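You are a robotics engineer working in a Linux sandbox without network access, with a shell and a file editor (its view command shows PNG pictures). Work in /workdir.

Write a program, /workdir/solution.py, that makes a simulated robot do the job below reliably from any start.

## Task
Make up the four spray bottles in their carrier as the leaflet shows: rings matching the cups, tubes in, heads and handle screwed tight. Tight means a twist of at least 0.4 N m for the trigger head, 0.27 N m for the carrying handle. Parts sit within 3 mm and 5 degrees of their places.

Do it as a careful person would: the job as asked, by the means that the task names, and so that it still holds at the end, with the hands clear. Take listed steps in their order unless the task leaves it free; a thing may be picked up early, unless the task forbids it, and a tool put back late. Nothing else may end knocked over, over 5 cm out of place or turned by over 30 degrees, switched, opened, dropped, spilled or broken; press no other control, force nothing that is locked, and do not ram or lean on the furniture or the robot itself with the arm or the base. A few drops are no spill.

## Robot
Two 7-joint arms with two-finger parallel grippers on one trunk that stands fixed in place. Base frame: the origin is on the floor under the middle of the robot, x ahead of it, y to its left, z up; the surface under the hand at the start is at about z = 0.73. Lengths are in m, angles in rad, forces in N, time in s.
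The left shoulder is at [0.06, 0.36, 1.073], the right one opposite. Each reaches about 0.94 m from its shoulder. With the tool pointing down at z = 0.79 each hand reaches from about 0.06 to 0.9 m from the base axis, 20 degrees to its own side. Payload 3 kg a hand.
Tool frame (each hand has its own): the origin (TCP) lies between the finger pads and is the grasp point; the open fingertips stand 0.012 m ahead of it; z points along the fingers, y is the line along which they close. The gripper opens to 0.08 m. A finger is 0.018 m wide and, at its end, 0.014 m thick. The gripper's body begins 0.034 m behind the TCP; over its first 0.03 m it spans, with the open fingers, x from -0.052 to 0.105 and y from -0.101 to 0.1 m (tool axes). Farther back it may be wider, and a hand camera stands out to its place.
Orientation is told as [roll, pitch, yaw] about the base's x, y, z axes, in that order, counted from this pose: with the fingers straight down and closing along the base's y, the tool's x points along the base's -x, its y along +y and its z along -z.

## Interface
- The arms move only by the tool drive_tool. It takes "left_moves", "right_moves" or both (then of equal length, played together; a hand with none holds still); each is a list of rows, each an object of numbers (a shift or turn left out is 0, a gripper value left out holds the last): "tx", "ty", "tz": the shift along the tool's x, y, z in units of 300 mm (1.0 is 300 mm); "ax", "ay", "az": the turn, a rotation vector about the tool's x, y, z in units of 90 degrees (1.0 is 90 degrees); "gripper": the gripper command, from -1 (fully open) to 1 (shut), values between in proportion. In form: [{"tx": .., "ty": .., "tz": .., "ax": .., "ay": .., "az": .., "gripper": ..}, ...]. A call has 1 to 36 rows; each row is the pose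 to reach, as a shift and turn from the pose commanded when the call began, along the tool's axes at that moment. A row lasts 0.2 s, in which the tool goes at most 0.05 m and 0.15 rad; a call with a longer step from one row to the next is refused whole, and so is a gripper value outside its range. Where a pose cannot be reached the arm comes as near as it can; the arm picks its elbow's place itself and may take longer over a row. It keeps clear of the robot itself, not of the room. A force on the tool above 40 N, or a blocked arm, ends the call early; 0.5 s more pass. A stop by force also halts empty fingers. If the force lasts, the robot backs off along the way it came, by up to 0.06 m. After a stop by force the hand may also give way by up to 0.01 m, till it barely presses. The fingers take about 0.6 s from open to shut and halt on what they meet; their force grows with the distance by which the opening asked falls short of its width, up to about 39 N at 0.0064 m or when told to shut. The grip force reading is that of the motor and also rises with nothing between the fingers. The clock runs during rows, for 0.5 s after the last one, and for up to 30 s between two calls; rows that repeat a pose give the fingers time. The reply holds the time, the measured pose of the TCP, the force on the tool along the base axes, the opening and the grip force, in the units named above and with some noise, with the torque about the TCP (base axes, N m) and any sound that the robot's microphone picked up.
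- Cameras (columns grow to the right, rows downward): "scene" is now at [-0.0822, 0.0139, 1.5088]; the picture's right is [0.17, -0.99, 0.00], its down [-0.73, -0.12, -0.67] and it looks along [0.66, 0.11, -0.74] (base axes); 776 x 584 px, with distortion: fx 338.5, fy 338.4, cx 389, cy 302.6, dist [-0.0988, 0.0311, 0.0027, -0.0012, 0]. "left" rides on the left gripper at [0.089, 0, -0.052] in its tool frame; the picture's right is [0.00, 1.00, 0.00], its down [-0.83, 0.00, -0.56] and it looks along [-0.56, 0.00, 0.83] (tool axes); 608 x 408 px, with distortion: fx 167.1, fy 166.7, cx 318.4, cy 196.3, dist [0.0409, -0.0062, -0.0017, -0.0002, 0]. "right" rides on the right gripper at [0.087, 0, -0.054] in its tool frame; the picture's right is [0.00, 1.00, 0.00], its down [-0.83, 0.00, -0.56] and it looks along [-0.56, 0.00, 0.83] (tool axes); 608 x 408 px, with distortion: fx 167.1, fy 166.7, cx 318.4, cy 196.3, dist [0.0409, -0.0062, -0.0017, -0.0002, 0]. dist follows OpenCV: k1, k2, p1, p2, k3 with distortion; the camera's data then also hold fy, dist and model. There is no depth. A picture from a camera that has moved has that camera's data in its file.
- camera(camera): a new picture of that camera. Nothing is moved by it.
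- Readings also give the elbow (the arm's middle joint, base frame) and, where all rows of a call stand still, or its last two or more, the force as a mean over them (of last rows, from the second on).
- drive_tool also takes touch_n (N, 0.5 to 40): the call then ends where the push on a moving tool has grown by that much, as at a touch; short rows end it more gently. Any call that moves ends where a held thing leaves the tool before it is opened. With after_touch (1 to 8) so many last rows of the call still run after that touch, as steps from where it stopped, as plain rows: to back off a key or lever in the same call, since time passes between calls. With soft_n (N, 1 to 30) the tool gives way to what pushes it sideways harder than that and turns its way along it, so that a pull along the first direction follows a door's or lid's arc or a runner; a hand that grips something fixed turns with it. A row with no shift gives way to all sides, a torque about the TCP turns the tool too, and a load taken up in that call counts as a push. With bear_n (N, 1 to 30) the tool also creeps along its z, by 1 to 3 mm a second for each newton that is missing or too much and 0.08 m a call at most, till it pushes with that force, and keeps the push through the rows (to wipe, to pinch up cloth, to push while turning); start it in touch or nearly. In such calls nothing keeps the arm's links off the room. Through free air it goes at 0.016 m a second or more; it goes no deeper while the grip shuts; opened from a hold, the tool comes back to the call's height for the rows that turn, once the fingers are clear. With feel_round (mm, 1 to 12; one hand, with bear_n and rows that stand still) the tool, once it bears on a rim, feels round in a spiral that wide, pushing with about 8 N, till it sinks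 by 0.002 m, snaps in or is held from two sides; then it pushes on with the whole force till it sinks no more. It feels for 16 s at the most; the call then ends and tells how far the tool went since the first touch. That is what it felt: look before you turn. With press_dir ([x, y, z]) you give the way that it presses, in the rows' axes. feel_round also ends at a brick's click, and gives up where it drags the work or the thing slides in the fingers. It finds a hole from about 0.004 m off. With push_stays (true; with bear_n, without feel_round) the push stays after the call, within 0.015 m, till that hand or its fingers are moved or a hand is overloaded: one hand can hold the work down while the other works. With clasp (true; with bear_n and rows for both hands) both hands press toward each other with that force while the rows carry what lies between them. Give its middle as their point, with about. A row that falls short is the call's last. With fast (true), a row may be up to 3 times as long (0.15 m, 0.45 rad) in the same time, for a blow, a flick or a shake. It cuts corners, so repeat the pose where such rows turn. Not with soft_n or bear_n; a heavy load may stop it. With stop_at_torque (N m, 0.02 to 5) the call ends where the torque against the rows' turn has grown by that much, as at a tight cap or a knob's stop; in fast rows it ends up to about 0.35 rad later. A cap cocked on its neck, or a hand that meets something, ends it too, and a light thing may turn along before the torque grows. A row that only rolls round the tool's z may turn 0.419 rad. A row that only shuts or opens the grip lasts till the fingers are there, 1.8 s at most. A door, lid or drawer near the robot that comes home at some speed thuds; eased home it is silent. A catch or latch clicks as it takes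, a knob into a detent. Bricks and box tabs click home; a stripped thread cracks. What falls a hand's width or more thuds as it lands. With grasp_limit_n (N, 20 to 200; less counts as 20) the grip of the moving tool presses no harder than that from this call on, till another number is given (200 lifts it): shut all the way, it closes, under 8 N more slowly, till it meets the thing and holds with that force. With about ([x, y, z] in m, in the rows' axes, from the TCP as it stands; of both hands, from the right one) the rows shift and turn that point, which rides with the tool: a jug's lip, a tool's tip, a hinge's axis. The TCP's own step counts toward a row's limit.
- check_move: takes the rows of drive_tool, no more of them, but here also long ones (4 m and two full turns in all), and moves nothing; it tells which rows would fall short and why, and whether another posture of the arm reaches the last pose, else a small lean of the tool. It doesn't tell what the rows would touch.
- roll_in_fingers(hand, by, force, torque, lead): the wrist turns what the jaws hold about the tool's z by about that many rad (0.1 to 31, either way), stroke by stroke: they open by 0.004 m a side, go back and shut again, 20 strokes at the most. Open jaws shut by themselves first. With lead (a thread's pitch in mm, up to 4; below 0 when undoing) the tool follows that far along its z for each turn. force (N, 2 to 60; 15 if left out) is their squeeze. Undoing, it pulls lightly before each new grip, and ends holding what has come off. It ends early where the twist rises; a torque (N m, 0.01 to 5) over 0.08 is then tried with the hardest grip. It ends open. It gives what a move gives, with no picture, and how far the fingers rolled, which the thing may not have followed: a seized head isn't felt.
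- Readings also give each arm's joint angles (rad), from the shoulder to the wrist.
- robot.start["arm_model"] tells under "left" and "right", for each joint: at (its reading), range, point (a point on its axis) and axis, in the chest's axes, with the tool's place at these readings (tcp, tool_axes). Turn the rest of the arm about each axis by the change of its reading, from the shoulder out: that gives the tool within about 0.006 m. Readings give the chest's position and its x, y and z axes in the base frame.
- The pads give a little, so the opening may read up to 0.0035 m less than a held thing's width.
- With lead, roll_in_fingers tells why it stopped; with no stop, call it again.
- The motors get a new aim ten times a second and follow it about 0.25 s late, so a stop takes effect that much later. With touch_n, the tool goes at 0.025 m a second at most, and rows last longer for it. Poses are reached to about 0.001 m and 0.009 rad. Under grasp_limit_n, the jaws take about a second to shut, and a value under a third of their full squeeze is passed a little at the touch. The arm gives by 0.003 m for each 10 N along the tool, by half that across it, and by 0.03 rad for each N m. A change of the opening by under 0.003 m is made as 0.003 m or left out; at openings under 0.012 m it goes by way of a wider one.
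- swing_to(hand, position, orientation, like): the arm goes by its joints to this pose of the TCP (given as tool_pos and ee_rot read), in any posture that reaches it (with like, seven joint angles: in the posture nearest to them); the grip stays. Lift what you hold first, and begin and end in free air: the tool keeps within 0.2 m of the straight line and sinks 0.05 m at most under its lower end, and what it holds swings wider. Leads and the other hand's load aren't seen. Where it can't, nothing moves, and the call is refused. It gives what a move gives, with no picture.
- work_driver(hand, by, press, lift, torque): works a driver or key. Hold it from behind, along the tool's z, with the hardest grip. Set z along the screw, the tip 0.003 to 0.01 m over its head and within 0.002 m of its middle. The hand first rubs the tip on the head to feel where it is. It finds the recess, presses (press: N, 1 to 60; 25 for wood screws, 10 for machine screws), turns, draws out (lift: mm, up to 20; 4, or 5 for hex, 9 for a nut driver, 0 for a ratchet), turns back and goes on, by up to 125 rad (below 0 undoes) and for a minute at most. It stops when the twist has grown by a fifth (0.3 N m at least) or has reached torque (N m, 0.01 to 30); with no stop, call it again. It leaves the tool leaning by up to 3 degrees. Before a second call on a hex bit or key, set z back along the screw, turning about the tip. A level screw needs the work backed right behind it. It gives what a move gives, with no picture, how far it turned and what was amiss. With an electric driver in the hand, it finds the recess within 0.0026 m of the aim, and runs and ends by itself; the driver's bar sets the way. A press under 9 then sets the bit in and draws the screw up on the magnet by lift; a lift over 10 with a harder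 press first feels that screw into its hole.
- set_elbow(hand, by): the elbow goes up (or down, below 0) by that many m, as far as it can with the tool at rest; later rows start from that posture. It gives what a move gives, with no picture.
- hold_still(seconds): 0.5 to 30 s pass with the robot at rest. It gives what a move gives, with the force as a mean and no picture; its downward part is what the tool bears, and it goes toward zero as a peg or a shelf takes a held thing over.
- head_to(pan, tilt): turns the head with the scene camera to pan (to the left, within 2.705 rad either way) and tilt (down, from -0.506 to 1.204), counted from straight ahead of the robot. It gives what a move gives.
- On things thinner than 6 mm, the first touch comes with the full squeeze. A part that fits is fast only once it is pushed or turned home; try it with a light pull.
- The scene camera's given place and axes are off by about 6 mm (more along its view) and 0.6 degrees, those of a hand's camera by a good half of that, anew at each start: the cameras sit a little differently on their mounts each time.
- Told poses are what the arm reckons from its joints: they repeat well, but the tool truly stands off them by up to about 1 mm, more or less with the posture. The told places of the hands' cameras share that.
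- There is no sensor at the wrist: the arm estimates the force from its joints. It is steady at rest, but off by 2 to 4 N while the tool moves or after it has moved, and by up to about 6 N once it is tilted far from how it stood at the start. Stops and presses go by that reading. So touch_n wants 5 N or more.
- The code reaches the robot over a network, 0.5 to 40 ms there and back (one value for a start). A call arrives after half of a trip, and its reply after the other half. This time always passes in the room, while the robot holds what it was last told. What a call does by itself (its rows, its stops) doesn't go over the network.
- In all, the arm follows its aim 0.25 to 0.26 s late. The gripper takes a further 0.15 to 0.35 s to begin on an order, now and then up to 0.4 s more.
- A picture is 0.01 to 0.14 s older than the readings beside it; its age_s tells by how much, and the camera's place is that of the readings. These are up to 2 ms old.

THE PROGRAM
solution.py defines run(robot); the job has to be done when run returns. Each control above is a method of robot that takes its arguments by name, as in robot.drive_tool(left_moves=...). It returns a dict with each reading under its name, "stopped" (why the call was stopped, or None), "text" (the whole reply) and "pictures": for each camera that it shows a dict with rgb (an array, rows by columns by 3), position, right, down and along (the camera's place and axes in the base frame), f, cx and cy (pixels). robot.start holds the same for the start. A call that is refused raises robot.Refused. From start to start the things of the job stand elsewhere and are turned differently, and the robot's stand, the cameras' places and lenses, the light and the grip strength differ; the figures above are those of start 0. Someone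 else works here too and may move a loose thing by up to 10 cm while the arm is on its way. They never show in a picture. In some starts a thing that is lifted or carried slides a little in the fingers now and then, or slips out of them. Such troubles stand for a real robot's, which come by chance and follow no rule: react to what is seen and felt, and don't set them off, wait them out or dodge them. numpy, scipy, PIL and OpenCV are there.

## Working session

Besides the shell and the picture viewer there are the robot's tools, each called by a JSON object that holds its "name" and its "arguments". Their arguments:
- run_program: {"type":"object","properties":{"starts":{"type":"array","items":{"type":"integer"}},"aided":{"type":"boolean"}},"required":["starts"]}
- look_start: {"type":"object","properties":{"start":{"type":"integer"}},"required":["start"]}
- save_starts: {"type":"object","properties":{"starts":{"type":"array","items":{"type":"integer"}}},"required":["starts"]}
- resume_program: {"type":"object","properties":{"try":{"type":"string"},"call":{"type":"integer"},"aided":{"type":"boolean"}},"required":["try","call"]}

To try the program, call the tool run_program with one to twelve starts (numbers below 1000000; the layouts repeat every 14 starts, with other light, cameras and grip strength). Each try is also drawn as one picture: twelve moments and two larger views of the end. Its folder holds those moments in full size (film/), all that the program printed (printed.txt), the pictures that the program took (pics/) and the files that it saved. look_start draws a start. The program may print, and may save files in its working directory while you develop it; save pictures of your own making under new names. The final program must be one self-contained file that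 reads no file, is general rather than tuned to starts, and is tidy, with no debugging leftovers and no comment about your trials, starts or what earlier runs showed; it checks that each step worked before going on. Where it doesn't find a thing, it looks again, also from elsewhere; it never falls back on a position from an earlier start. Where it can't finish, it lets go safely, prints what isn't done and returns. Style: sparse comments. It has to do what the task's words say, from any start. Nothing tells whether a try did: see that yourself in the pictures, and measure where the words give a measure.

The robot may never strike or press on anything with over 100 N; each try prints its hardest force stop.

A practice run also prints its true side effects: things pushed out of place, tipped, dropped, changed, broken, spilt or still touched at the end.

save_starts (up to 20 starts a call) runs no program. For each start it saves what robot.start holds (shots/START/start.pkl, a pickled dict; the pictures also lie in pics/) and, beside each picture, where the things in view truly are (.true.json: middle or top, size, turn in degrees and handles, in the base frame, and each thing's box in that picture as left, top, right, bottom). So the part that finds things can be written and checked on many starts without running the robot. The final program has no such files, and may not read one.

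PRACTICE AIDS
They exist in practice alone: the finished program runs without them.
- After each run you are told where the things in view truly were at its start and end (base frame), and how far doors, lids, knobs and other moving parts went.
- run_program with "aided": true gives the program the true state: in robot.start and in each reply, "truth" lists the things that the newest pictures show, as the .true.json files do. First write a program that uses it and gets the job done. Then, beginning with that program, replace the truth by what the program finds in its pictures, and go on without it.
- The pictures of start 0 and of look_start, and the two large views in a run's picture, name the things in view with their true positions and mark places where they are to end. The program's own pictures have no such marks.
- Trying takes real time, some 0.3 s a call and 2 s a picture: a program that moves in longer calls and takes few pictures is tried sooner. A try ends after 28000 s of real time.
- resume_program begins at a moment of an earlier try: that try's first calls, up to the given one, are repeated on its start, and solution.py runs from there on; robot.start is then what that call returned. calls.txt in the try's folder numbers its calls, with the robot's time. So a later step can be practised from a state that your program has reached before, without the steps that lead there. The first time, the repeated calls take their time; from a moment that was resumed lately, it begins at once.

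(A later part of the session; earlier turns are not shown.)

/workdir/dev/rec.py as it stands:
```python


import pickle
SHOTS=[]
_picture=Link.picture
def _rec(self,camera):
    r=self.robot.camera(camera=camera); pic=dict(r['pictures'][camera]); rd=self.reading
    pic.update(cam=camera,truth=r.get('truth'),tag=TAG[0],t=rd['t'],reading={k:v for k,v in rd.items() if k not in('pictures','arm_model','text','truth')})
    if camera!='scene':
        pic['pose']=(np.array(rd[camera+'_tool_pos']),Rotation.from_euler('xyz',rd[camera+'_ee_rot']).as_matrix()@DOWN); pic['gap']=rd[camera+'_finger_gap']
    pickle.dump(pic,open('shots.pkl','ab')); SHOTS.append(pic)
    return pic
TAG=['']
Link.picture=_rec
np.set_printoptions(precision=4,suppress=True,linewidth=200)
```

```bash
cd /workdir; ls; ls dev; wc -l dev/p*_*.py; cat dev/mk.sh; cat dev/p1_geom.py
```

```text
dev
pics
runs
shots
solution.py
start0
a.png
b.png
base.py
cal.pkl
dv.py
e1.py
e2.py
fix1.npy
fix2.npy
head.npy
heads1.pkl
m1.png
mk.sh
mont.py
p1_geom.py
p2_view.py
p3_models.py
p4_arm.py
p5_world.py
p6_plan.py
rec.py
show.py
t1.py
t10.py
t11.py
t12.py
t2.py
t3.py
t4.py
t5.py
t6.py
t7.py
t8.py
t9.py
things.txt
u1.py
u2.py
u3.py
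u4.py
u5.py
v1.py
v2.py
v3.py
v4.py
vis.py
w0.py
worlds.pkl
  182 dev/p1_geom.py
  194 dev/p2_view.py
  129 dev/p3_models.py
  161 dev/p4_arm.py
  251 dev/p5_world.py
  200 dev/p6_plan.py
 1117 total
#!/bin/bash
cd /workdir/dev; cat p[0-9]*_*.py rec.py "$@" > ../solution.py
from copy import copy
from functools import cached_property, lru_cache
from itertools import permutations

import cv2
import numpy as np
from scipy.spatial import ConvexHull, cKDTree
from scipy.spatial.transform import Rotation

DEG = np.pi / 180
X, Y, Z = np.eye(3)
DOWN = np.diag([-1.0, 1.0, -1.0])


def vec(*a):
    return np.array(a, float)


def norm(v):
    return float(np.linalg.norm(v))


def unit(v):
    v = np.asarray(v, float)
    return v / (np.linalg.norm(v, axis=-1, keepdims=True) + 1e-12)


def flat(v):
    return vec(v[0], v[1], 0)


def level(p, z):
    return vec(p[0], p[1], z)


def wrap(a):
    return (a + np.pi) % (2 * np.pi) - np.pi


def rot(v):
    return cv2.Rodrigues(np.asarray(v, float))[0]


def rotvec(R):
    return Rotation.from_matrix(R).as_rotvec()


def angle(a, b):
    return float(np.arccos(np.clip(unit(a) @ unit(b), -1, 1)))


def heading(a):
    return vec(np.cos(a), np.sin(a), 0)


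def bearing(v):
    return float(np.arctan2(v[1], v[0]))


def align(a, b):
    """The shortest turn that takes direction a to direction b."""
    return rot(unit(np.cross(a, b)) * angle(a, b))


def axes(z, y):
    """Axes with the given z, and y as near to the given one as may be."""
    z = unit(z)
    x = unit(np.cross(y, z))
    return np.c_[x, np.cross(z, x), z]


class Pose:
    def __init__(self, p=(0, 0, 0), R=np.eye(3)):
        self.p, self.R = np.array(p, float), np.array(R, float)

    def __mul__(self, other):
        return Pose(self.p + self.R @ other.p, self.R @ other.R)

    def __call__(self, points):
        return np.asarray(points) @ self.R.T + self.p

    def inv(self):
        return Pose(-self.R.T @ self.p, self.R.T)

    def shifted(self, d):
        return Pose(self.p + d, self.R)

    def turned(self, w, about=None):
        about = self.p if about is None else about
        return Pose(about + rot(w) @ (self.p - about), rot(w) @ self.R)

    def toward(self, other, share):
        return Pose(self.p + share * (other.p - self.p), rot(share * rotvec(other.R @ self.R.T)) @ self.R)

    @property
    def z(self):
        return self.R[:, 2]


def circle(r, z, n=32):
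    a = np.arange(n) * 2 * np.pi / n
    return np.c_[r * np.cos(a), r * np.sin(a), np.full(n, z)]


def box(x, y, z):
    return np.array([[a, b, c] for a in x for b in y for c in z], float)


class Solid:
    """A convex piece of a part; bore is (radius, low z, high z) of a hole along z."""

    def __init__(self, verts, colour=None, bore=None):
        self.verts, self.colour, self.bore = np.asarray(verts, float), colour, bore
        hull = ConvexHull(self.verts)
        self.faces = hull.equations
        self.planes = self.faces[np.unique(self.faces.round(5), axis=0, return_index=True)[1]]
        self.edges = np.array([(i, j, *np.delete(tri, k)) for i, tri in enumerate(hull.simplices)
                               for k, j in enumerate(hull.neighbors[i]) if i < j])
        self.middle, self.low, self.high = self.verts.mean(0), self.verts.min(0), self.verts.max(0)
        self.radius = np.linalg.norm(self.verts - self.middle, axis=1).max()
        self.triangles = self.verts[hull.simplices]

    def spread(self, step):
        """Points spread over the surface."""
        found = [self.verts]
        for a, b, c in self.triangles:
            n = int(1.5 * max(norm(b - a), norm(c - a), norm(c - b)) / step) + 1
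            i, j = (k[:, None] / n for k in np.triu_indices(n + 1))
            found.append(a + i * (b - a) + (1 - j) * (c - a))
        found = np.vstack(found)
        return found[np.unique(np.round(found / step), axis=0, return_index=True)[1]]

    @cached_property
    def skin(self):
        return self.spread(np.clip(self.radius / 12, 0.003, 0.008))

    def through_bore(self, eye, points):
        r, lo, hi = self.bore
        d = points - eye
        return np.all([np.hypot(*(eye + d * ((z - eye[2]) / (d[:, 2:] + 1e-12)))[:, :2].T) < r for z in (lo, hi)], 0)

    def entry(self, eye, points):
        """Where the rays from eye enter the solid (1 is at the point), inf where they miss."""
        a = self.planes[:, :3] @ eye + self.planes[:, 3]
        b = (points - eye) @ self.planes[:, :3].T
        t = -a / np.where(abs(b) < 1e-12, 1e-12, b)
        first, last = np.where(b < 0, t, 0).max(1), np.where(b >= 0, t, np.inf).min(1)
        hit = first < last
        if self.bore:
            hit &= ~self.through_bore(eye, points)
        return np.where(hit, first, np.inf)

    def outline(self, eye, step):
        """Points of the outline seen from eye, with their tangents and outward directions."""
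        front = self.faces[:, :3] @ eye + self.faces[:, 3] > 0
        e = self.edges[front[self.edges[:, 0]] != front[self.edges[:, 1]]]
        a, d = self.verts[e[:, 2]], self.verts[e[:, 3]] - self.verts[e[:, 2]]
        ends = np.r_[0, np.cumsum(np.linalg.norm(np.cross(d, unit(a - eye)), axis=1))]
        s = np.arange(step / 2, ends[-1], step)
        i = np.searchsorted(ends, s) - 1
        P, T = a[i] + d[i] * ((s - ends[i]) / np.diff(ends)[i])[:, None], unit(d[i])
        N = unit(np.cross(T, P - eye))
        N *= np.sign(np.sum(N * (P - self.middle), 1))[:, None]
        if self.bore:
            r, lo, hi = self.bore
            n = max(8, int(2 * np.pi * r / step))
            Q, inward = np.r_[circle(r, lo, n), circle(r, hi, n)], -np.tile(circle(1, 0, n), (2, 1))
            seen = self.through_bore(eye, Q + 3e-4 * inward)
            P, T, N = np.r_[P, Q[seen]], np.r_[T, np.cross(inward[seen], Z)], np.r_[N, inward[seen]]
        return P, T, N

    def distance(self, points):
        """A lower bound of the distance from outside; negative within."""
        return (points @ self.planes[:, :3].T + self.planes[:, 3]).max(1)


def lathe(profile, colour=None, bore=None, n=32):
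    return Solid(np.vstack([circle(r, z, n) for r, z in profile]), colour, bore)


def tube(r, lo, hi, colour=None, inner=None, n=32):
    return lathe([(r, lo), (r, hi)], colour, inner and (inner, lo, hi), n)
```

```bash
cd /workdir; cat dev/p2_view.py dev/p3_models.py
```

```text
def ramp(v, lo, hi):
    return np.clip((v - lo) / (hi - lo), 0, 1)


def sample(image, uv):
    pts = uv.reshape(-1, 2).astype(np.float32)
    n = len(pts)
    pts = np.r_[pts, np.zeros((-n % 512 + 512, 2), np.float32)].reshape(-1, 512, 2)
    out = cv2.remap(image, pts, None, cv2.INTER_CUBIC, borderMode=cv2.BORDER_REPLICATE)
    return out.reshape((-1,) + image.shape[2:])[:n].reshape(uv.shape[:-1] + image.shape[2:])


class View:
    """A picture with its camera. mount is the camera's shift and turn from where it is told to be."""

    def __init__(self, pic, mount=np.zeros(6), blockers=(), cast=np.ones(3)):
        self.rgb = pic['rgb'].astype(np.float32) / np.float32(cast)
        self.told = Pose(pic['position'], Rotation.from_matrix(np.c_[pic['right'], pic['down'], pic['along']]).as_matrix())
        self.f, self.centre = vec(pic['f'], pic.get('fy', pic['f'])), vec(pic['cx'], pic['cy'])
        self.dist = np.array(pic.get('dist', np.zeros(5)), float)
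        self.mount, self.blockers, self.maps = mount, blockers, {}
        self.tint, self.ground = np.float32(0.47), None
        self.size = vec(self.rgb.shape[1], self.rgb.shape[0])

    @property
    def pose(self):
        return self.told * Pose(self.mount[:3], rot(self.mount[3:]))

    def project(self, points):
        q = self.pose.inv()(points)
        x, y = np.moveaxis(q[..., :2] / np.maximum(q[..., 2:], 1e-3), -1, 0)
        r2 = np.minimum(x * x + y * y, 6)
        k1, k2, p1, p2, k3 = self.dist
        g = 1 + r2 * (k1 + r2 * (k2 + r2 * k3))
        return np.stack([x * g + 2 * p1 * x * y + p2 * (r2 + 2 * x * x),
                         y * g + p1 * (r2 + 2 * y * y) + 2 * p2 * x * y], -1) * self.f + self.centre

    def rays(self, uv):
        K = np.array([[self.f[0], 0, self.centre[0]], [0, self.f[1], self.centre[1]], [0, 0, 1]])
        q = cv2.undistortPointsIter(np.reshape(uv, (-1, 1, 2)).astype(float), K, self.dist, None, None, (3, 20, 1e-6))[:, 0]
        return (np.c_[q, np.ones(len(q))] @ self.pose.R.T).reshape(np.shape(uv)[:-1] + (3,))

    def shows(self, points, margin=3):
        """Which points lie in the picture with nothing of the hand in front."""
        uv = self.project(points)
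        ok = np.all((uv > margin) & (uv < self.size - 1 - margin), 1) & ((points - self.pose.p) @ self.pose.z > 0.01)
        return ok & ~hidden(self.pose.p, points, self.blockers)

    def share(self, colour):
        """For each pixel, from 0 to 1, how well it fits the colour."""
        if 'a' not in self.maps:
            r, g, b = np.moveaxis(np.log(cv2.GaussianBlur(self.rgb, (0, 0), 0.6) + 4), -1, 0)
            self.maps.update(a=r - g, b=b - g, light=g)
        if colour not in self.maps:
            a, b, light = self.maps['a'], self.maps['b'], self.maps['light']
            grey = lambda: ramp(a - 0.5 * b, 0.17, 0.07) * ramp(a, -0.3, -0.15) * ramp(abs(b), 0.35, 0.2)
            rule = {'red': lambda: ramp(a + 0.5 * b, 0.25, 0.55),
                    'yellow': lambda: ramp(-b - 1.2 * a, 0.3, 0.65) * ramp(a, -0.15, 0.0) * ramp(a, 0.55, 0.42),
                    'green': lambda: ramp(-a, 0.15, 0.45) * ramp(-b, 0.05, 0.25),
                    'blue': lambda: ramp(b, 0.15, 0.4),
                    'white': lambda: grey() * ramp(light, 4.3, 4.9),
                    'dark': lambda: grey() * ramp(light, 4.7, 4.4),
                    'black': lambda: ramp(light, 4.1, 3.6) * ramp(np.hypot(a, b), 0.45, 0.3),
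                    'clear': lambda: ramp(self.warmth(a - b), 0.88, 0.62) * ramp(b, 0.3, 0.15)}
            self.maps[colour] = rule[colour]().astype(np.float32)
        return self.maps[colour]

    def warmth(self, tint):
        """Red over blue, as a share of what the bare board or desk has thereabouts."""
        ratio = cv2.GaussianBlur(tint, (0, 0), 0.8) / self.tint
        small = cv2.resize(np.minimum(ratio, 1.05) * self.ground, None, fx=0.25, fy=0.25, interpolation=cv2.INTER_AREA)
        bare = cv2.morphologyEx(cv2.medianBlur(small, 3), cv2.MORPH_CLOSE, cv2.getStructuringElement(cv2.MORPH_ELLIPSE, (15, 15)))
        return ratio / cv2.resize(bare, ratio.shape[::-1]).clip(0.75, 1.05)

    def directions(self):
        """The ray of every pixel."""
        size = tuple(self.size.astype(int))
        u, v = ((np.arange(n // 4) + 0.5) * n / (n // 4) - 0.5 for n in size)
        return cv2.resize(self.rays(np.stack(np.meshgrid(u, v), -1)).astype(np.float32), size)

    def paint(self, mask, pose, solid, grow=0):
        points = pose(solid.verts)
        if solid.radius > 0.05:
            a, b = points[solid.edges[:, 2]], points[solid.edges[:, 3]]
            points = np.vstack([a + t * (b - a) for t in np.linspace(0, 1, 9)])
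        points = points[(points - self.pose.p) @ self.pose.z > 0.02]
        if len(points) > 2:
            hull = cv2.convexHull(self.project(points).round().astype(np.int32))
            cv2.fillConvexPoly(mask, hull, 1)
            cv2.polylines(mask, [hull], True, 1, 1 + 2 * grow)


def hidden(eye, points, things):
    out = np.zeros(len(points), bool)
    for pose, solids in things:
        back = pose.inv()
        e, q = back(eye), back(points)
        rays = unit(q - e)
        for s in solids:
            near = np.linalg.norm(np.cross(rays, s.middle - e), axis=1) < s.radius
            if near.any():
                out[near] |= s.entry(e, q[near]) < 0.99
    return out


def contour(view, pose, solids, others=(), spacing=2.0):
    """The visible outline of a part: points in its frame, their pixels, outward normals there, and colours."""
    eye = pose.inv()(view.pose.p)
    found = []
    for s in solids:
        if s.colour is None:
            continue
        pixel = norm(s.middle - eye) / view.f[0]
        P, T, N = s.outline(eye, spacing * pixel)
        beside = P + N * pixel
        ok = np.ones(len(P), bool)
        for o in solids:
            if o is not s:
                ok &= o.entry(eye, beside) > (1e9 if o.colour == s.colour else 1.0)
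        found.append((P[ok], T[ok], N[ok], np.full(ok.sum(), s.colour)))
    P, T, N, colours = (np.concatenate(a) for a in zip(*found))
    ok = view.shows(pose(P)) & ~hidden(view.pose.p, pose(P), others)
    if 'clear' in colours:
        ok &= (colours != 'clear') | (sample(np.float32(view.ground), view.project(pose(P))) > 0.5)
    P, T, N, colours = P[ok], T[ok], N[ok], colours[ok]
    uv = view.project(pose(P))
    t = unit(view.project(pose(P + 1e-4 * T)) - uv)
    n = np.c_[t[:, 1], -t[:, 0]]
    n *= np.sign(np.sum(n * (view.project(pose(P + 1e-4 * N)) - uv), 1))[:, None]
    return P, uv, n, colours


def find_edges(view, uv, n, colours, reach):
    """For each outline point the offset along its normal to where its colour ends, and whether it does."""
    if not len(uv):
        return np.zeros(0), np.zeros(0, bool)
    s = np.arange(-reach - 2.5, reach + 2.51, 0.5)
    line = uv[:, None] + s[:, None] * n[:, None]
    side = 0.7 * np.c_[-n[:, 1], n[:, 0]][:, None]
    rgb = (sample(view.rgb, line + side) + sample(view.rgb, line - side)) / 2
    slope = np.zeros(line.shape[:2])
    slope[:, 1:-1] = np.linalg.norm(rgb[:, 2:] - rgb[:, :-2], axis=2)
    score = np.zeros(line.shape[:2])
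    for colour in set(colours):
        rows = colours == colour
        if colour == 'any':
            score[rows, 5:-5] = ramp(slope[rows, 5:-5], 0, 15) + slope[rows, 5:-5] / 200
        else:
            m = sample(view.share(colour), line[rows])
            score[rows, 4:-4] = (m[:, :-8] + m[:, 2:-6] + m[:, 3:-5] - m[:, 5:-3] - m[:, 6:-2] - m[:, 8:]) / 3
    rows = np.arange(len(uv))
    i = np.argmax(score * (1 - 0.4 * (s / (reach + 1)) ** 2), 1)
    ok = score[rows, i] > 0.3
    near = np.clip(i[:, None] + np.arange(-2, 3), 2, len(s) - 3)
    i = near[rows, np.argmax(slope[rows[:, None], near], 1)]
    a, b, c = slope[rows, i - 1], slope[rows, i], slope[rows, i + 1]
    offset = s[i] + 0.5 * np.clip((a - c) / (2 * np.minimum(a - 2 * b + c, -1e-3)), -1, 1)
    return offset, ok & (abs(offset) <= reach + 0.5)


def fit(x, sigma, sights, reaches=(8, 5, 3, 2, 1.5), mean=None):
    """Fits parameters, with a prior, so that outlines meet edges; blur may swell all outlines alike.

    sights(x) lists (view, pose, solids, others). Returns the parameters, the share of the outline
    that lies on an edge, and the parameters' spread."""
    mean = np.r_[x if mean is None else mean, 0.0]
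    x, sigma = np.r_[x, 0.0], np.r_[sigma, 0.3]
    agreement, spread = 0.0, sigma
    for reach in reaches:
        marks, total = [], 0
        for view, pose, solids, others in sights(x[:-1]):
            P, uv, n, colours = contour(view, pose, solids, others)
            offset, ok = find_edges(view, uv, n, colours, reach)
            marks.append((P[ok], n[ok], (uv + offset[:, None] * n)[ok]))
            total += len(P)

        def misses(y):
            return y[-1] + np.concatenate([np.sum((s[0].project(s[1](P)) - edge) * n, 1) for s, (P, n, edge) in zip(sights(y[:-1]), marks)])

        r = misses(x)
        if len(r) < 6:
            return x[:-1], 0.0, sigma[:-1]
        J = np.stack([(misses(x + 1e-3 * sigma * e) - r) / 1e-3 for e in np.eye(len(x))], 1)
        step = np.zeros(len(x))
        for scale in np.geomspace(reach, max(0.4, reach / 4), 5):
            w = 1 / (1 + ((r + J @ step) / scale) ** 2) / (8 * max(0.4, reach / 4) ** 2)
            H = J.T @ (J * w[:, None]) + np.eye(len(x))
            step = -np.linalg.solve(H, J.T @ (w * r) + (x - mean) / sigma)
        x = x + step * sigma
        agreement = np.sum(abs(misses(x)) < 0.9) / total
        spread = sigma * np.sqrt(np.diag(np.linalg.inv(H)))
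    return x[:-1], float(agreement), spread[:-1]


def prism(outline, half, colour=None):
    """An outline in x and z, given in mm, drawn out along y."""
    return Solid([[x / 1000, y, z / 1000] for x, z in outline for y in (-half, half)], colour)


def rod(r, lo, hi, z, colour=None):
    """A cylinder along x."""
    return Solid(np.vstack([circle(r, x, 16) for x in (lo, hi)])[:, ::-1] + [0, 0, z], colour)


def block(x, y, z, colour=None):
    return Solid(box(x, y, z), colour)


def placed(solid, pose):
    return Solid(pose(solid.verts), solid.colour)


# The gripper, in its tool frame.
PALM = [Solid(np.vstack([box((-.018, .018), (-.101, .101), [-.034]), box((-.032, .032), (-.035, .035), [-.1]),
                         box((-.023, .023), (-.103, .103), (-.09, -.126))])),
        block((-.052, -.02), (-.016, .016), (-.08, -.045)),
        prism([(74, -65), (100, -49), (114, -69), (89, -84)], .015),
        prism([(25, -90), (85, -68), (85, -78), (25, -101)], .005)]
WRIST = [tube(.046, -.295, -.1, n=16), block((-.03, .03), (-.09, 0), (-.16, -.11))]
LENS = Pose([.088, 0, -.053], axes([-.56, 0, .83], [-.83, 0, -.56]))
WIDEST = .08


@lru_cache(None)
def fingers(gap, grow=0.0):
    out = []
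    for side in (1, -1):
        def slab(half, y0, y1, z):
            return box((-half - grow, half + grow), side * (gap / 2 + vec(y0 - grow, y1 + grow)), z)
        out += [Solid(slab(.009, 0, .014, (-.007, .012 + grow))),
                Solid(np.r_[slab(.009, .007, .016, [-.005]), slab(.0105, .007, .027, [-.034])])]
    return out


def pads(gap):
    return [block((-.0085, .0085), side * (gap / 2 + vec(0, .0085)), (-.0067, .0088), 'black') for side in (1, -1)]


class Kind:
    """A sort of part, with its origin at its foot and z along its axis, and the turns in which it can rest."""

    def __init__(self, name, solids, turns):
        self.name, self.solids, self.skin = name, solids, np.vstack([s.skin for s in solids])
        self.middle = (self.skin.min(0) + self.skin.max(0)) / 2
        self.rests = [Pose(-level(R @ self.middle, (self.skin @ R[2]).min()), R) for R in turns]


def all_round(R, count, span=2 * np.pi):
    return [rot(Z * span * i / count) @ R for i in range(count)]


UPRIGHT = np.eye(3)
COLOURS = ('blue', 'green', 'red', 'yellow')
RINGS = {colour: Kind(colour + ' ring', [tube(.021, 0, .013, colour, .0132)], [UPRIGHT]) for colour in COLOURS}
BOTTLE = Kind('bottle', [lathe([(.0245, 0), (.0268, .004), (.0268, .095), (.012, .119)], 'clear'),
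                         tube(.0177, .1203, .1223, 'white', .0115), tube(.0115, .1223, .151, 'clear')],
              [UPRIGHT] + all_round(rot(Y * 90 * DEG), 30))
TUBE = Kind('dip tube', [tube(.0025, 0, .128, 'white', n=12), lathe([(.0025, .126), (.008, .138)], 'white', n=16),
                         tube(.0115, .138, .141, 'white'), tube(.0056, .141, .154, 'white', n=16)],
            [UPRIGHT] + all_round(rot(Y * 86 * DEG), 72))
HEAD = Kind('trigger head',
            [tube(.0163, 0, .0147, 'green'), tube(.0131, .0147, .033, 'white'),
             prism([(-12, 30.7), (14, 30), (36.2, 39.5), (35.1, 59.7), (10, 59.5), (-14.8, 53), (-23.3, 46)], .0087, 'white'),
             rod(.007, .034, .051, .0519, 'green'),
             prism([(24.4, 38.1), (33.7, 41.6), (51.5, 3.5), (54.2, 5.2)], .005, 'green')],
            all_round(rot(X * 99 * DEG), 24) + all_round(rot(-X * 99 * DEG), 24) + all_round(UPRIGHT, 12))
HANDLE = Kind('handle', [tube(.0088, 0, .018, 'dark', n=16), tube(.008, .018, .205, 'dark', n=16),
                         rod(.011, -.044, .044, .213, 'black')],
              all_round(UPRIGHT, 12, np.pi) + all_round(rot(X * 90 * DEG), 60))

# The work place, with the origin on the board under the carrier's middle.
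BOARD_Z, BOARD_THICKNESS = .741, .011
CUP_PLACES = [vec(.0525 * x, .0525 * y, .006) for x, y in ((1, 1), (1, -1), (-1, 1), (-1, -1))]
CUP_HEIGHT = .0405
CUP = {colour: [tube(.032, 0, CUP_HEIGHT, colour, .0287)] for colour in COLOURS}
DESK = ((-.245, .55), (-.6, .6))
BOARD = ((-.22, .12), (-.43, .43))
BOARD_TOP = [block(*BOARD, (-.001, 0), 'any')]
STUD = [tube(.014, 0, .031, n=12), tube(.004, .031, .045, n=12)]
HOMES = [(HANDLE, vec(.05, .385, 0))] + [(TUBE, vec(.09, -.1975 - .055 * i, 0)) for i in range(4)]
FIXTURE = [block((-.101, .101), (-.101, .101), (0, .009)), block((.076, .104), (-.39, -.17), (0, .0605)),
           placed(tube(.014, 0, .035, n=12), Pose(HOMES[0][1]))] + STUD
FIXTURE += [placed(tube(.011, 0, .008, n=12), Pose([x, y, 0])) for x in (-.11, -.01) for y in (-.22, -.355)]
LEAFLET = [block((0, .002), (-.21, .21), (0, .302), 'any')]
LEAFLET_FOOT = [block((0, .15), (-.21, .21), (0, .003))]


class Grip:
    """A way to hold a part, across its axis at a height, leaning from straight down toward or away from the camera."""

    def __init__(self, height, lean, width, opening, cost=0.0, turn=0, shallow=0.0, spins=1, pose=None):
        self.pose = (pose or Pose(Z * height, rot(Z * turn * DEG))) * Pose(R=rot(Y * lean * DEG) @ DOWN) * Pose(-Z * shallow)
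        self.width, self.opening, self.cost, self.lean = width, opening, cost, lean
        self.variants = [Pose(R=R) * self.pose for R in all_round(UPRIGHT, spins)]


def tip_depth(lean):
    return .012 * np.cos(lean * DEG) + .009 * abs(np.sin(lean * DEG))


def both_ways(*leans):
    return sorted({sign * lean for lean in leans for sign in (1, -1)})


BAR = Pose([0, 0, .213])
FLATS = [Grip(.048, lean, .0177, .036, turn=turn) for lean in both_ways(0, 12, 24, 34) for turn in (0, 180)]
BAR_GRIPS = [Grip(.212, lean, .021, .046, turn=turn) for lean in both_ways(0, 12, 25) for turn in (0, 180)]
BAR_GRIPS += [Grip(0, 0, .021, .046, .2, shallow=.002 * (abs(roll) > 40), pose=BAR * Pose(R=rot(X * roll * DEG) @ rot(Z * turn * DEG)))
              for roll in both_ways(12, 25, 38, 70, 90) for turn in (0, 180)]
STEADYING = [Grip(.085, lean, .053, .076, shallow=.004, spins=36) for lean in both_ways(65, 78, 90)]
GRIPS = {BOTTLE: [Grip(.139, lean, .0235, .048, spins=24) for lean in both_ways(0, 15, 30, 45, 60, 75, 90)]
         + [Grip(height, lean, .053, .078, 1.0, shallow=.006, spins=24) for lean in both_ways(72, 90, 108) for height in (.022, .05, .08)],
         TUBE: [Grip(.1425 + tip_depth(lean), lean, .01, .03, spins=24) for lean in both_ways(0, 12, 24, 36)]
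         + [Grip(.151, lean, .01, .03, 1.0, shallow=.003, spins=24) for lean in both_ways(70, 88)],
         HEAD: [Grip(.011, lean, .0306, .043, turn=turn, shallow=.001) for lean in both_ways(55, 70, 85, 100) for turn in (90, -90)]
         + FLATS
         + [Grip(0, lean, .057, .076, 2.0, shallow=.005, pose=Pose([.001, 0, .029], axes(side * Y, flip * Z)))
            for lean in both_ways(0, 20) for side in (1, -1) for flip in (1, -1)],
         HANDLE: BAR_GRIPS}
for ring in RINGS.values():
    GRIPS[ring] = [Grip(.0018 + tip_depth(lean), lean, .0405, .06, spins=24) for lean in both_ways(0, 15, 30, 42)]
```

```bash
cd /workdir; cat dev/p4_arm.py dev/p6_plan.py
```

```text
def skew(a):
    return np.cross(np.eye(3), a)


class Chain:
    """One arm's kinematics, for many postures at once."""

    def __init__(self, model, chest):
        self.zero, self.range = np.array(model['at']), np.array(model['range'])
        self.points, self.axes = chest(model['point']), unit(np.array(model['axis']) @ chest.R.T)
        self.tool = chest * Pose(model['tcp'], Rotation.from_matrix(np.transpose(model['tool_axes'])).as_matrix())
        self.shoulder = self.points[0]

    def forward(self, q):
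        """The tool's place and axes, and the joints' places and axes."""
        p, R = np.zeros((len(q), 3)), np.tile(np.eye(3), (len(q), 1, 1))
        points, axes_ = [], []
        for c, a, t in zip(self.points, self.axes, (q - self.zero).T[..., None, None]):
            points.append(p + R @ c)
            axes_.append(R @ a)
            K = skew(a)
            R = R @ (np.eye(3) + np.sin(t) * K + (1 - np.cos(t)) * (K @ K))
            p = points[-1] - R @ c
        return p + R @ self.tool.p, R @ self.tool.R, np.stack(points, 1), np.stack(axes_, 1)

    def solve(self, poses, q, steps=12):
        """Postures near q with the elbow up, and whether they reach the poses."""
        p, R = np.array([t.p for t in poses]), np.array([t.R for t in poses])
        q = np.array(np.broadcast_to(q, (len(p), 7)))
        lo, hi = self.range[:, 0] + .06, self.range[:, 1] - .06
        lo[3], lo[6], hi[6] = .8, -np.inf, np.inf
        weight = vec(1, 1, .25, 1, 1, 1, 1)
        for i in range(steps + 1):
            tp, tR, points, ax = self.forward(q)
            e = np.c_[p - tp, .3 * Rotation.from_matrix(R @ tR.transpose(0, 2, 1)).as_rotvec()]
            if i == steps:
                return q, np.linalg.norm(e, axis=1) < .001
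            J = np.concatenate([np.cross(ax, tp[:, None] - points), .3 * ax], 2)
            pull = -.5 * q * (weight < 1) * (i < steps - 3)
            e, J = e - np.einsum('nj,njk->nk', pull, J), J * weight[:, None]
            dq = pull + weight * (J @ np.linalg.solve(J.transpose(0, 2, 1) @ J + 1e-4 * np.eye(6), e[..., None]))[..., 0]
            q = np.clip(q + dq / np.maximum(1, abs(dq).max(1, keepdims=True) / .5), lo, hi)

    def strain(self, q):
        """How awkward the postures are; inf beyond the joints' range."""
        room = np.minimum(q - self.range[:, 0], self.range[:, 1] - q)
        cost = 2 * np.maximum(0, .4 - room).sum(-1) + .15 * abs(q[..., 4]) + .05 * abs(q[..., 6] + .6)
        cost = cost + 1.5 * np.maximum(0, 1.2 - q[..., 3]) + 2 * np.maximum(0, .5 - abs(q[..., 5]))
        return np.where(room.min(-1) < .05, np.inf, cost)

    def postures(self, poses):
        """The easiest posture for each pose, and its strain."""
        n = len(poses)
        q = np.tile(vec(0, .3, 0, 1.9, 0, 1.1, 0), (3, n, 1))
        q[..., 0] = [bearing(t.p - .2 * t.z - self.shoulder) * self.axes[0, 2] for t in poses]
        q[..., 4] = vec(0, 1.7, -1.7)[:, None]
        q = q.reshape(-1, 7)
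        R = self.forward(q)[1].transpose(0, 2, 1) @ np.array([t.R for t in poses * 3])
        q[:, 6] = np.arctan2(R[:, 1, 0] - R[:, 0, 1], R[:, 0, 0] + R[:, 1, 1]) * np.sign(self.axes[6] @ self.tool.z)
        q, ok = self.solve(poses * 3, q, 16)
        middle = self.range[6].mean()
        q[:, 6] = middle + wrap(q[:, 6] - middle)
        cost = np.where(ok, self.strain(q), np.inf).reshape(3, n)
        return q.reshape(3, n, 7)[cost.argmin(0), range(n)], cost.min(0)

    def balls(self, q):
        """Middles and radii of balls that cover the forearm."""
        _, _, points, ax = self.forward(q[None])
        elbow, wrist, bracket = points[0, 3], points[0, 5], -np.sign(self.shoulder[1]) * ax[0, 5]
        along = wrist + vec(0, .2, .4, .6, .8, 1)[:, None] * (elbow - wrist)
        middles = np.vstack([along, along[:3] + vec(.075, .075, .05)[:, None] * bracket, (wrist + points[0, 6]) / 2])
        return middles, vec(.058, .05, .055, .06, .065, .08, .05, .05, .05, .055)


def eased(path, pace=1.0):
    """Rows along a chain of poses, starting and ending gently."""
    cost = [max(norm(b.p - a.p) / .046, norm(rotvec(b.R @ a.R.T)) / .138) + 1e-6 for a, b in zip(path, path[1:])]
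    ends = np.r_[0, np.cumsum(np.divide(cost, pace))]
    steps = np.r_[.6, np.ones(max(0, int(np.ceil(ends[-1] - 1.2)))), .45, .15] if ends[-1] > .3 else np.ones(1)
    marks = np.interp(np.cumsum(steps) / steps.sum() * ends[-1], ends, np.arange(len(path)))
    return [path[i].toward(path[i + 1], m - i) for m in marks for i in [min(int(m), len(path) - 2)]]


def as_rows(start, poses):
    rows, last = [], np.zeros(3)
    for pose in poses:
        step = start.inv() * pose
        w = rotvec(step.R)
        last = min((w, w - 2 * np.pi * unit(w)), key=lambda v: norm(v - last))
        rows.append(dict(zip(('tx', 'ty', 'tz', 'ax', 'ay', 'az'), map(float, np.r_[step.p / .3, last / (np.pi / 2)]))))
    return rows


class Link:
    """The robot with its newest readings."""

    def __init__(self, robot):
        self.robot, self.reading = robot, robot.start

    def call(self, control, **arguments):
        self.reading = getattr(self.robot, control)(**arguments)
        return self.reading['stopped']

    def picture(self, camera):
        return self.robot.camera(camera=camera)['pictures'][camera]


class Hand:
    def __init__(self, link, side):
        start = link.robot.start
        self.link, self.side, self.sign = link, side, 1 if side == 'left' else -1
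        self.chain = Chain(start['arm_model'][side], Pose(start['chest position'], np.transpose(start['chest axes'])))
        self.mount, self.cast, self.load, self.hold = np.zeros(6), np.ones(3), None, None

    def read(self, name):
        return np.array(self.link.reading[f'{self.side}_{name}'], float)

    @property
    def pose(self):
        return Pose(self.read('tool_pos'), Rotation.from_euler('xyz', self.read('ee_rot')).as_matrix() @ DOWN)

    @property
    def joints(self):
        return self.read('joint angles')

    @property
    def gap(self):
        return float(self.read('finger_gap'))

    def off(self, goal):
        return max(norm(goal.p - self.pose.p), .1 * norm(rotvec(goal.R @ self.pose.R.T)))

    def drive(self, poses, gap=None, **options):
        """Plays one pose a row; gives why it stopped, if it did."""
        for i in range(0, len(poses), 36):
            rows = as_rows(self.pose if i == 0 else poses[i - 1], poses[i:i + 36])
            if gap is not None:
                rows = [dict(row, gripper=float(np.clip(1 - 2 * gap / WIDEST, -1, 1))) for row in rows]
            stopped = self.link.call('drive_tool', **{self.side + '_moves': rows}, **options)
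            if stopped or (i + 36 < len(poses) and self.off(poses[i + 35]) > .02):
                return stopped or 'fell short'

    def line(self, goal, within=.0015, pace=1.0, **options):
        """Goes straight to the pose, and corrects what is left."""
        for _ in range(3):
            stopped = self.drive(eased([self.pose, goal], pace), **options)
            if stopped or self.off(goal) < within:
                return stopped

    def grip(self, gap):
        self.drive([self.pose], gap)
        return self.gap

    def reaches(self, poses):
        return 'short' not in self.link.robot.check_move(**{self.side + '_moves': as_rows(self.pose, poses)})['text']

    def look(self):
        shade = [block((-.03, .024), (-.11, .11), (-.13, -.032))] + fingers(round(self.gap, 3), .001)
        return View(self.link.picture(self.side), self.mount, [(self.pose, shade)], self.cast)


def pieces(gap, kind=None, hold=None):
    """What moves with the tool: each solid with its pose in the tool, its margin, and whether it may touch the work."""
    found = [(s, None, .004, False) for s in PALM] + [(s, None, .008, False) for s in WRIST]
    found += [(s, None, .002, True) for s in fingers(round(gap, 3))]
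    return found + [(s, hold, .002, True) for s in (kind.solids if kind else [])]


class Room:
    """All that a hand may run into; work are the solids that its fingers and its load may touch."""
    FAR = .03

    def __init__(self, world, work=(), but=(), extra=()):
        def points(things):
            return np.vstack([np.zeros((0, 3))] + [pose(s.skin) for pose, solids in things for s in solids])

        def is_work(pose, solid):
            return any(solid in solids and norm(pose.p - p.p) < 1e-9 for p, solids in work)

        rest = points([(pose, [s for s in solids if not is_work(pose, s)]) for pose, solids in world.things(but) + list(extra)])
        self.world, self.points = world, np.vstack([rest, points(work)])
        self.foreign, self.tree = np.arange(len(self.points)) < len(rest), cKDTree(self.points)

    def clearance(self, pose, body, chain=None, q=None, enough=-1.0):
        """The least room left beyond the margins, up to FAR; ends early once that is under enough."""
        least, wall = self.FAR, self.world.station.inv()
        if q is not None:
            middles, radii = chain.balls(q)
            room = np.minimum(self.tree.query(middles, distance_upper_bound=.15)[0], middles[:, 2] - BOARD_Z)
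            least = min(least, (np.minimum(room, wall(middles)[:, 1] - DESK[1][0]) - radii).min() - .008)
        near = (self.points - pose.p) @ pose.R
        inside = np.einsum('ij,ij->i', near, near) < .34 ** 2
        near, foreign = near[inside], self.foreign[inside]
        for solid, place, margin, touches in body:
            if least < enough:
                break
            corners = (pose * place if place else pose)(solid.verts)
            if corners[:, 2].min() < BOARD_Z + .04 and not place:
                least = min(least, (corners[:, 2] - self.world.ground(corners, .003)).min() - (.001 if touches else margin))
            least = min(least, wall(corners)[:, 1].min() - DESK[1][0] - .015)
            points = place.inv()(near) if place else near
            reach = max(least, 0) + margin
            close = np.all((points > solid.low - reach) & (points < solid.high + reach), 1) & (foreign | (not touches))
            if close.any():
                least = min(least, solid.distance(points[close]).min() - margin)
        return least


def backed(pose, by):
    return pose.shifted(-pose.z * by)


def tilt(pose):
    return angle(pose.z, -Z)


def room_along(hand, room, stops, q):
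    """The least clearance at the (pose, body) stops, which lie near posture q; negative if one is out of reach."""
    qs, ok = hand.chain.solve([pose for pose, _ in stops], q, 8)
    if not ok.all() or np.isinf(hand.chain.strain(qs)).any():
        return -1.0
    least = room.FAR
    for (pose, body), q in zip(stops, qs):
        least = min(least, room.clearance(pose, body, hand.chain, q, 0.0))
        if least < 0:
            break
    return least


def cheapest(hand, room, poses, costs, stops, limit=np.inf, count=1):
    """The best of the poses as (cost, index, posture); stops(i) is what must be clear for each."""
    usable = [i for i, pose in enumerate(poses) if costs[i] < limit and pose.z[2] < .1
              and norm(pose.p - .207 * pose.z - hand.chain.shoulder) < .8]
    if not usable:
        return []
    qs, strain = hand.chain.postures([poses[i] for i in usable])
    found, total = [], strain + np.asarray(costs)[usable]
    for k in np.argsort(total):
        if total[k] >= (found[count - 1][0] if len(found) >= count else limit):
            break
        least = room_along(hand, room, stops(usable[k]), qs[k])
        if least >= 0:
            found.append((total[k] + .6 * np.exp(-least / .004), usable[k], qs[k]))
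            found.sort(key=lambda f: f[0])
    return found[:count]


def route(hand, room, body, start, goal):
    """Poses from one (pose, posture) to another, lifted over what is in the way, and the clearance at each; or None."""
    (a, qa), (b, qb), chain = start, goal, hand.chain
    n = int(max(norm(b.p - a.p) / .02, abs(qb - qa).max() / .12)) + 2
    share = np.linspace(0, 1, n + 1)[:, None]
    qs, ps = qa + share * (qb - qa), a.p + share * (b.p - a.p)
    Rs = chain.forward(qs)[1]
    Rs[0], Rs[-1] = a.R, b.R
    ends = [(end, min(room.clearance(end, body), .02)) for end in (a, b)]

    def wanted(pose):
        return min([.02] + [c - .001 + .25 * norm(pose.p - end.p) for end, c in ends])

    def clear(pose):
        return room.clearance(pose, body, enough=wanted(pose)) >= wanted(pose)

    z = ps[:, 2].copy()
    for i in range(1, n):
        while not clear(Pose(level(ps[i], z[i]), Rs[i])):
            z[i] += .012
            if z[i] > 1.3:
                return None
    lifted = np.where(z > ps[:, 2], z, 0)
    z = np.maximum(z, np.max([lifted, np.roll(lifted, 1), np.roll(lifted, -1)], 0))
    z = np.maximum(z, np.minimum(np.maximum.accumulate(z), np.maximum.accumulate(z[::-1])[::-1]))
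    corners = [(a, qa)] + [(Pose(level(p, h), R), q) for p, h, R, q in zip(ps, z, Rs, qs)] + [(b, qb)]
    path, seeds = [a], [qa]
    for (p0, _), (p1, q) in zip(corners, corners[1:]):
        steps = int(np.ceil(max(norm(p1.p - p0.p) / .025, abs(p1.R - p0.R).max() / .3) - 1e-6))
        path += [p0.toward(p1, (k + 1) / steps) for k in range(steps)]
        seeds += [q] * steps
    qs, ok = chain.solve(path, np.array(seeds))
    if not ok[1:].all() or np.isinf(chain.strain(qs[1:])).any() or abs(np.diff(qs, axis=0)).max() > .7:
        return None
    rooms = [room.clearance(pose, body, chain, q) for pose, q in zip(path, qs)]
    if all(c >= min(wanted(pose) - .002, .002) for pose, c in zip(path[1:], rooms[1:])):
        return path, rooms


def routes(hand, room, body, start, goal, vias=()):
    """The direct route, then some by way of other places."""
    yield route(hand, room, body, start, goal)
    (a, qa), (b, qb) = start, goal
    nearer = [p + reach * unit(flat(hand.chain.shoulder - p)) + Z * up
              for reach, up in ((.1, .05), (.2, .12)) for p in ((a.p + b.p) / 2, a.p, b.p)]
    for p in list(vias) + nearer + [vec(.42, .3 * hand.sign, 1.15)]:
        for share in (1, .5, 0):
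            seed = qa + share * (qb - qa)
            via = Pose(p, hand.chain.forward(seed[None])[1][0])
            q, ok = hand.chain.solve([via], seed, 20)
            if ok[0] and room.clearance(via, body, hand.chain, q[0]) > .008:
                first = route(hand, room, body, start, (via, q[0]))
                second = first and route(hand, room, body, (via, q[0]), goal)
                yield second and (first[0] + second[0][1:], first[1] + second[1][1:])


class Seat:
    """Where a part is to go: its pose but for the turn about the upright, and how far above that it enters."""

    def __init__(self, pose, entry, work=(), cup=None, hover=.012):
        self.pose, self.entry, self.work, self.cup, self.hover = pose, entry, list(work), cup, entry + hover

    def stops(self, tool, kind, hold, opening):
        empty, laden, above = pieces(opening), pieces(opening, kind, hold), tool.shifted(Z * self.hover)
        return [(tool, laden), (above, laden), (backed(above, LOOK_BACK), laden), (backed(tool, .03), empty), (backed(tool, STAND_OFF), empty)]


STAND_OFF, LOOK_BACK = .06, .03
LIFTS = {TUBE: .075, HANDLE: .05}


def lift_of(part):
    return LIFTS.get(part.kind, .03) if part.upright else .03


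def plan_pick(world, hand, part, grip, room, limit=np.inf):
    poses, body = [part.pose * variant for variant in grip.variants], pieces(grip.opening)
    costs = [grip.cost + tilt(pose) if tilt(pose) < 1.0 or part.upright else np.inf for pose in poses]
    found = cheapest(hand, room, poses, costs, lambda i: [(pose, body) for pose in (
        poses[i], backed(poses[i], .03), backed(poses[i], STAND_OFF), poses[i].shifted(Z * lift_of(part)))], limit)
    return found and (found[0][0], grip.variants[found[0][1]], found[0][2])


def plan_place(hand, kind, hold, opening, seat, room, limit=np.inf):
    """The best tool pose for putting a held part on the seat, as (cost, pose, posture)."""
    poses = [(seat.pose * hold.inv()).turned(Z * yaw, seat.pose(kind.middle if seat.cup is None else 0 * Z)) for yaw in np.arange(0, 360, 15) * DEG]
    found = cheapest(hand, room, poses, [.6 * tilt(pose) for pose in poses], lambda i: seat.stops(poses[i], kind, hold, opening), limit)
    return found and (found[0][0], poses[found[0][1]], found[0][2])


class Plan:
    def __init__(self, cost, hand, part, grip, variant, q, seat):
        self.cost, self.hand, self.part, self.grip, self.variant, self.q, self.seat = cost, hand, part, grip, variant, q, seat


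def plan_transfer(world, hands, parts, seat, barred=()):
    """The easiest way to bring one of the parts to the seat, or None."""
    best, places = None, {}
    there = Room(world, seat.work, but=parts if len(parts) == 1 else ())
    rooms = [Room(world, [(part.pose, part.kind.solids)]) for part in parts]
    for grip in sorted(GRIPS[parts[0].kind], key=lambda g: g.cost + abs(g.lean) * DEG):
        for hand in hands:
            for part, here in zip(parts, rooms):
                limit = best.cost if best else np.inf
                if (part, hand, grip) in barred or grip.cost + .6 * tilt(seat.pose * grip.pose) >= limit or not places.get((hand, grip), True):
                    continue
                pick = plan_pick(world, hand, part, grip, here, limit)
                if pick and (hand, grip) not in places:
                    places[hand, grip] = plan_place(hand, part.kind, grip.pose.inv(), grip.opening, seat, there, limit)
                if pick and places[hand, grip] and pick[0] + places[hand, grip][0] < limit:
                    best = Plan(pick[0] + places[hand, grip][0], hand, part, grip, pick[1], pick[2], seat)
    return best
```

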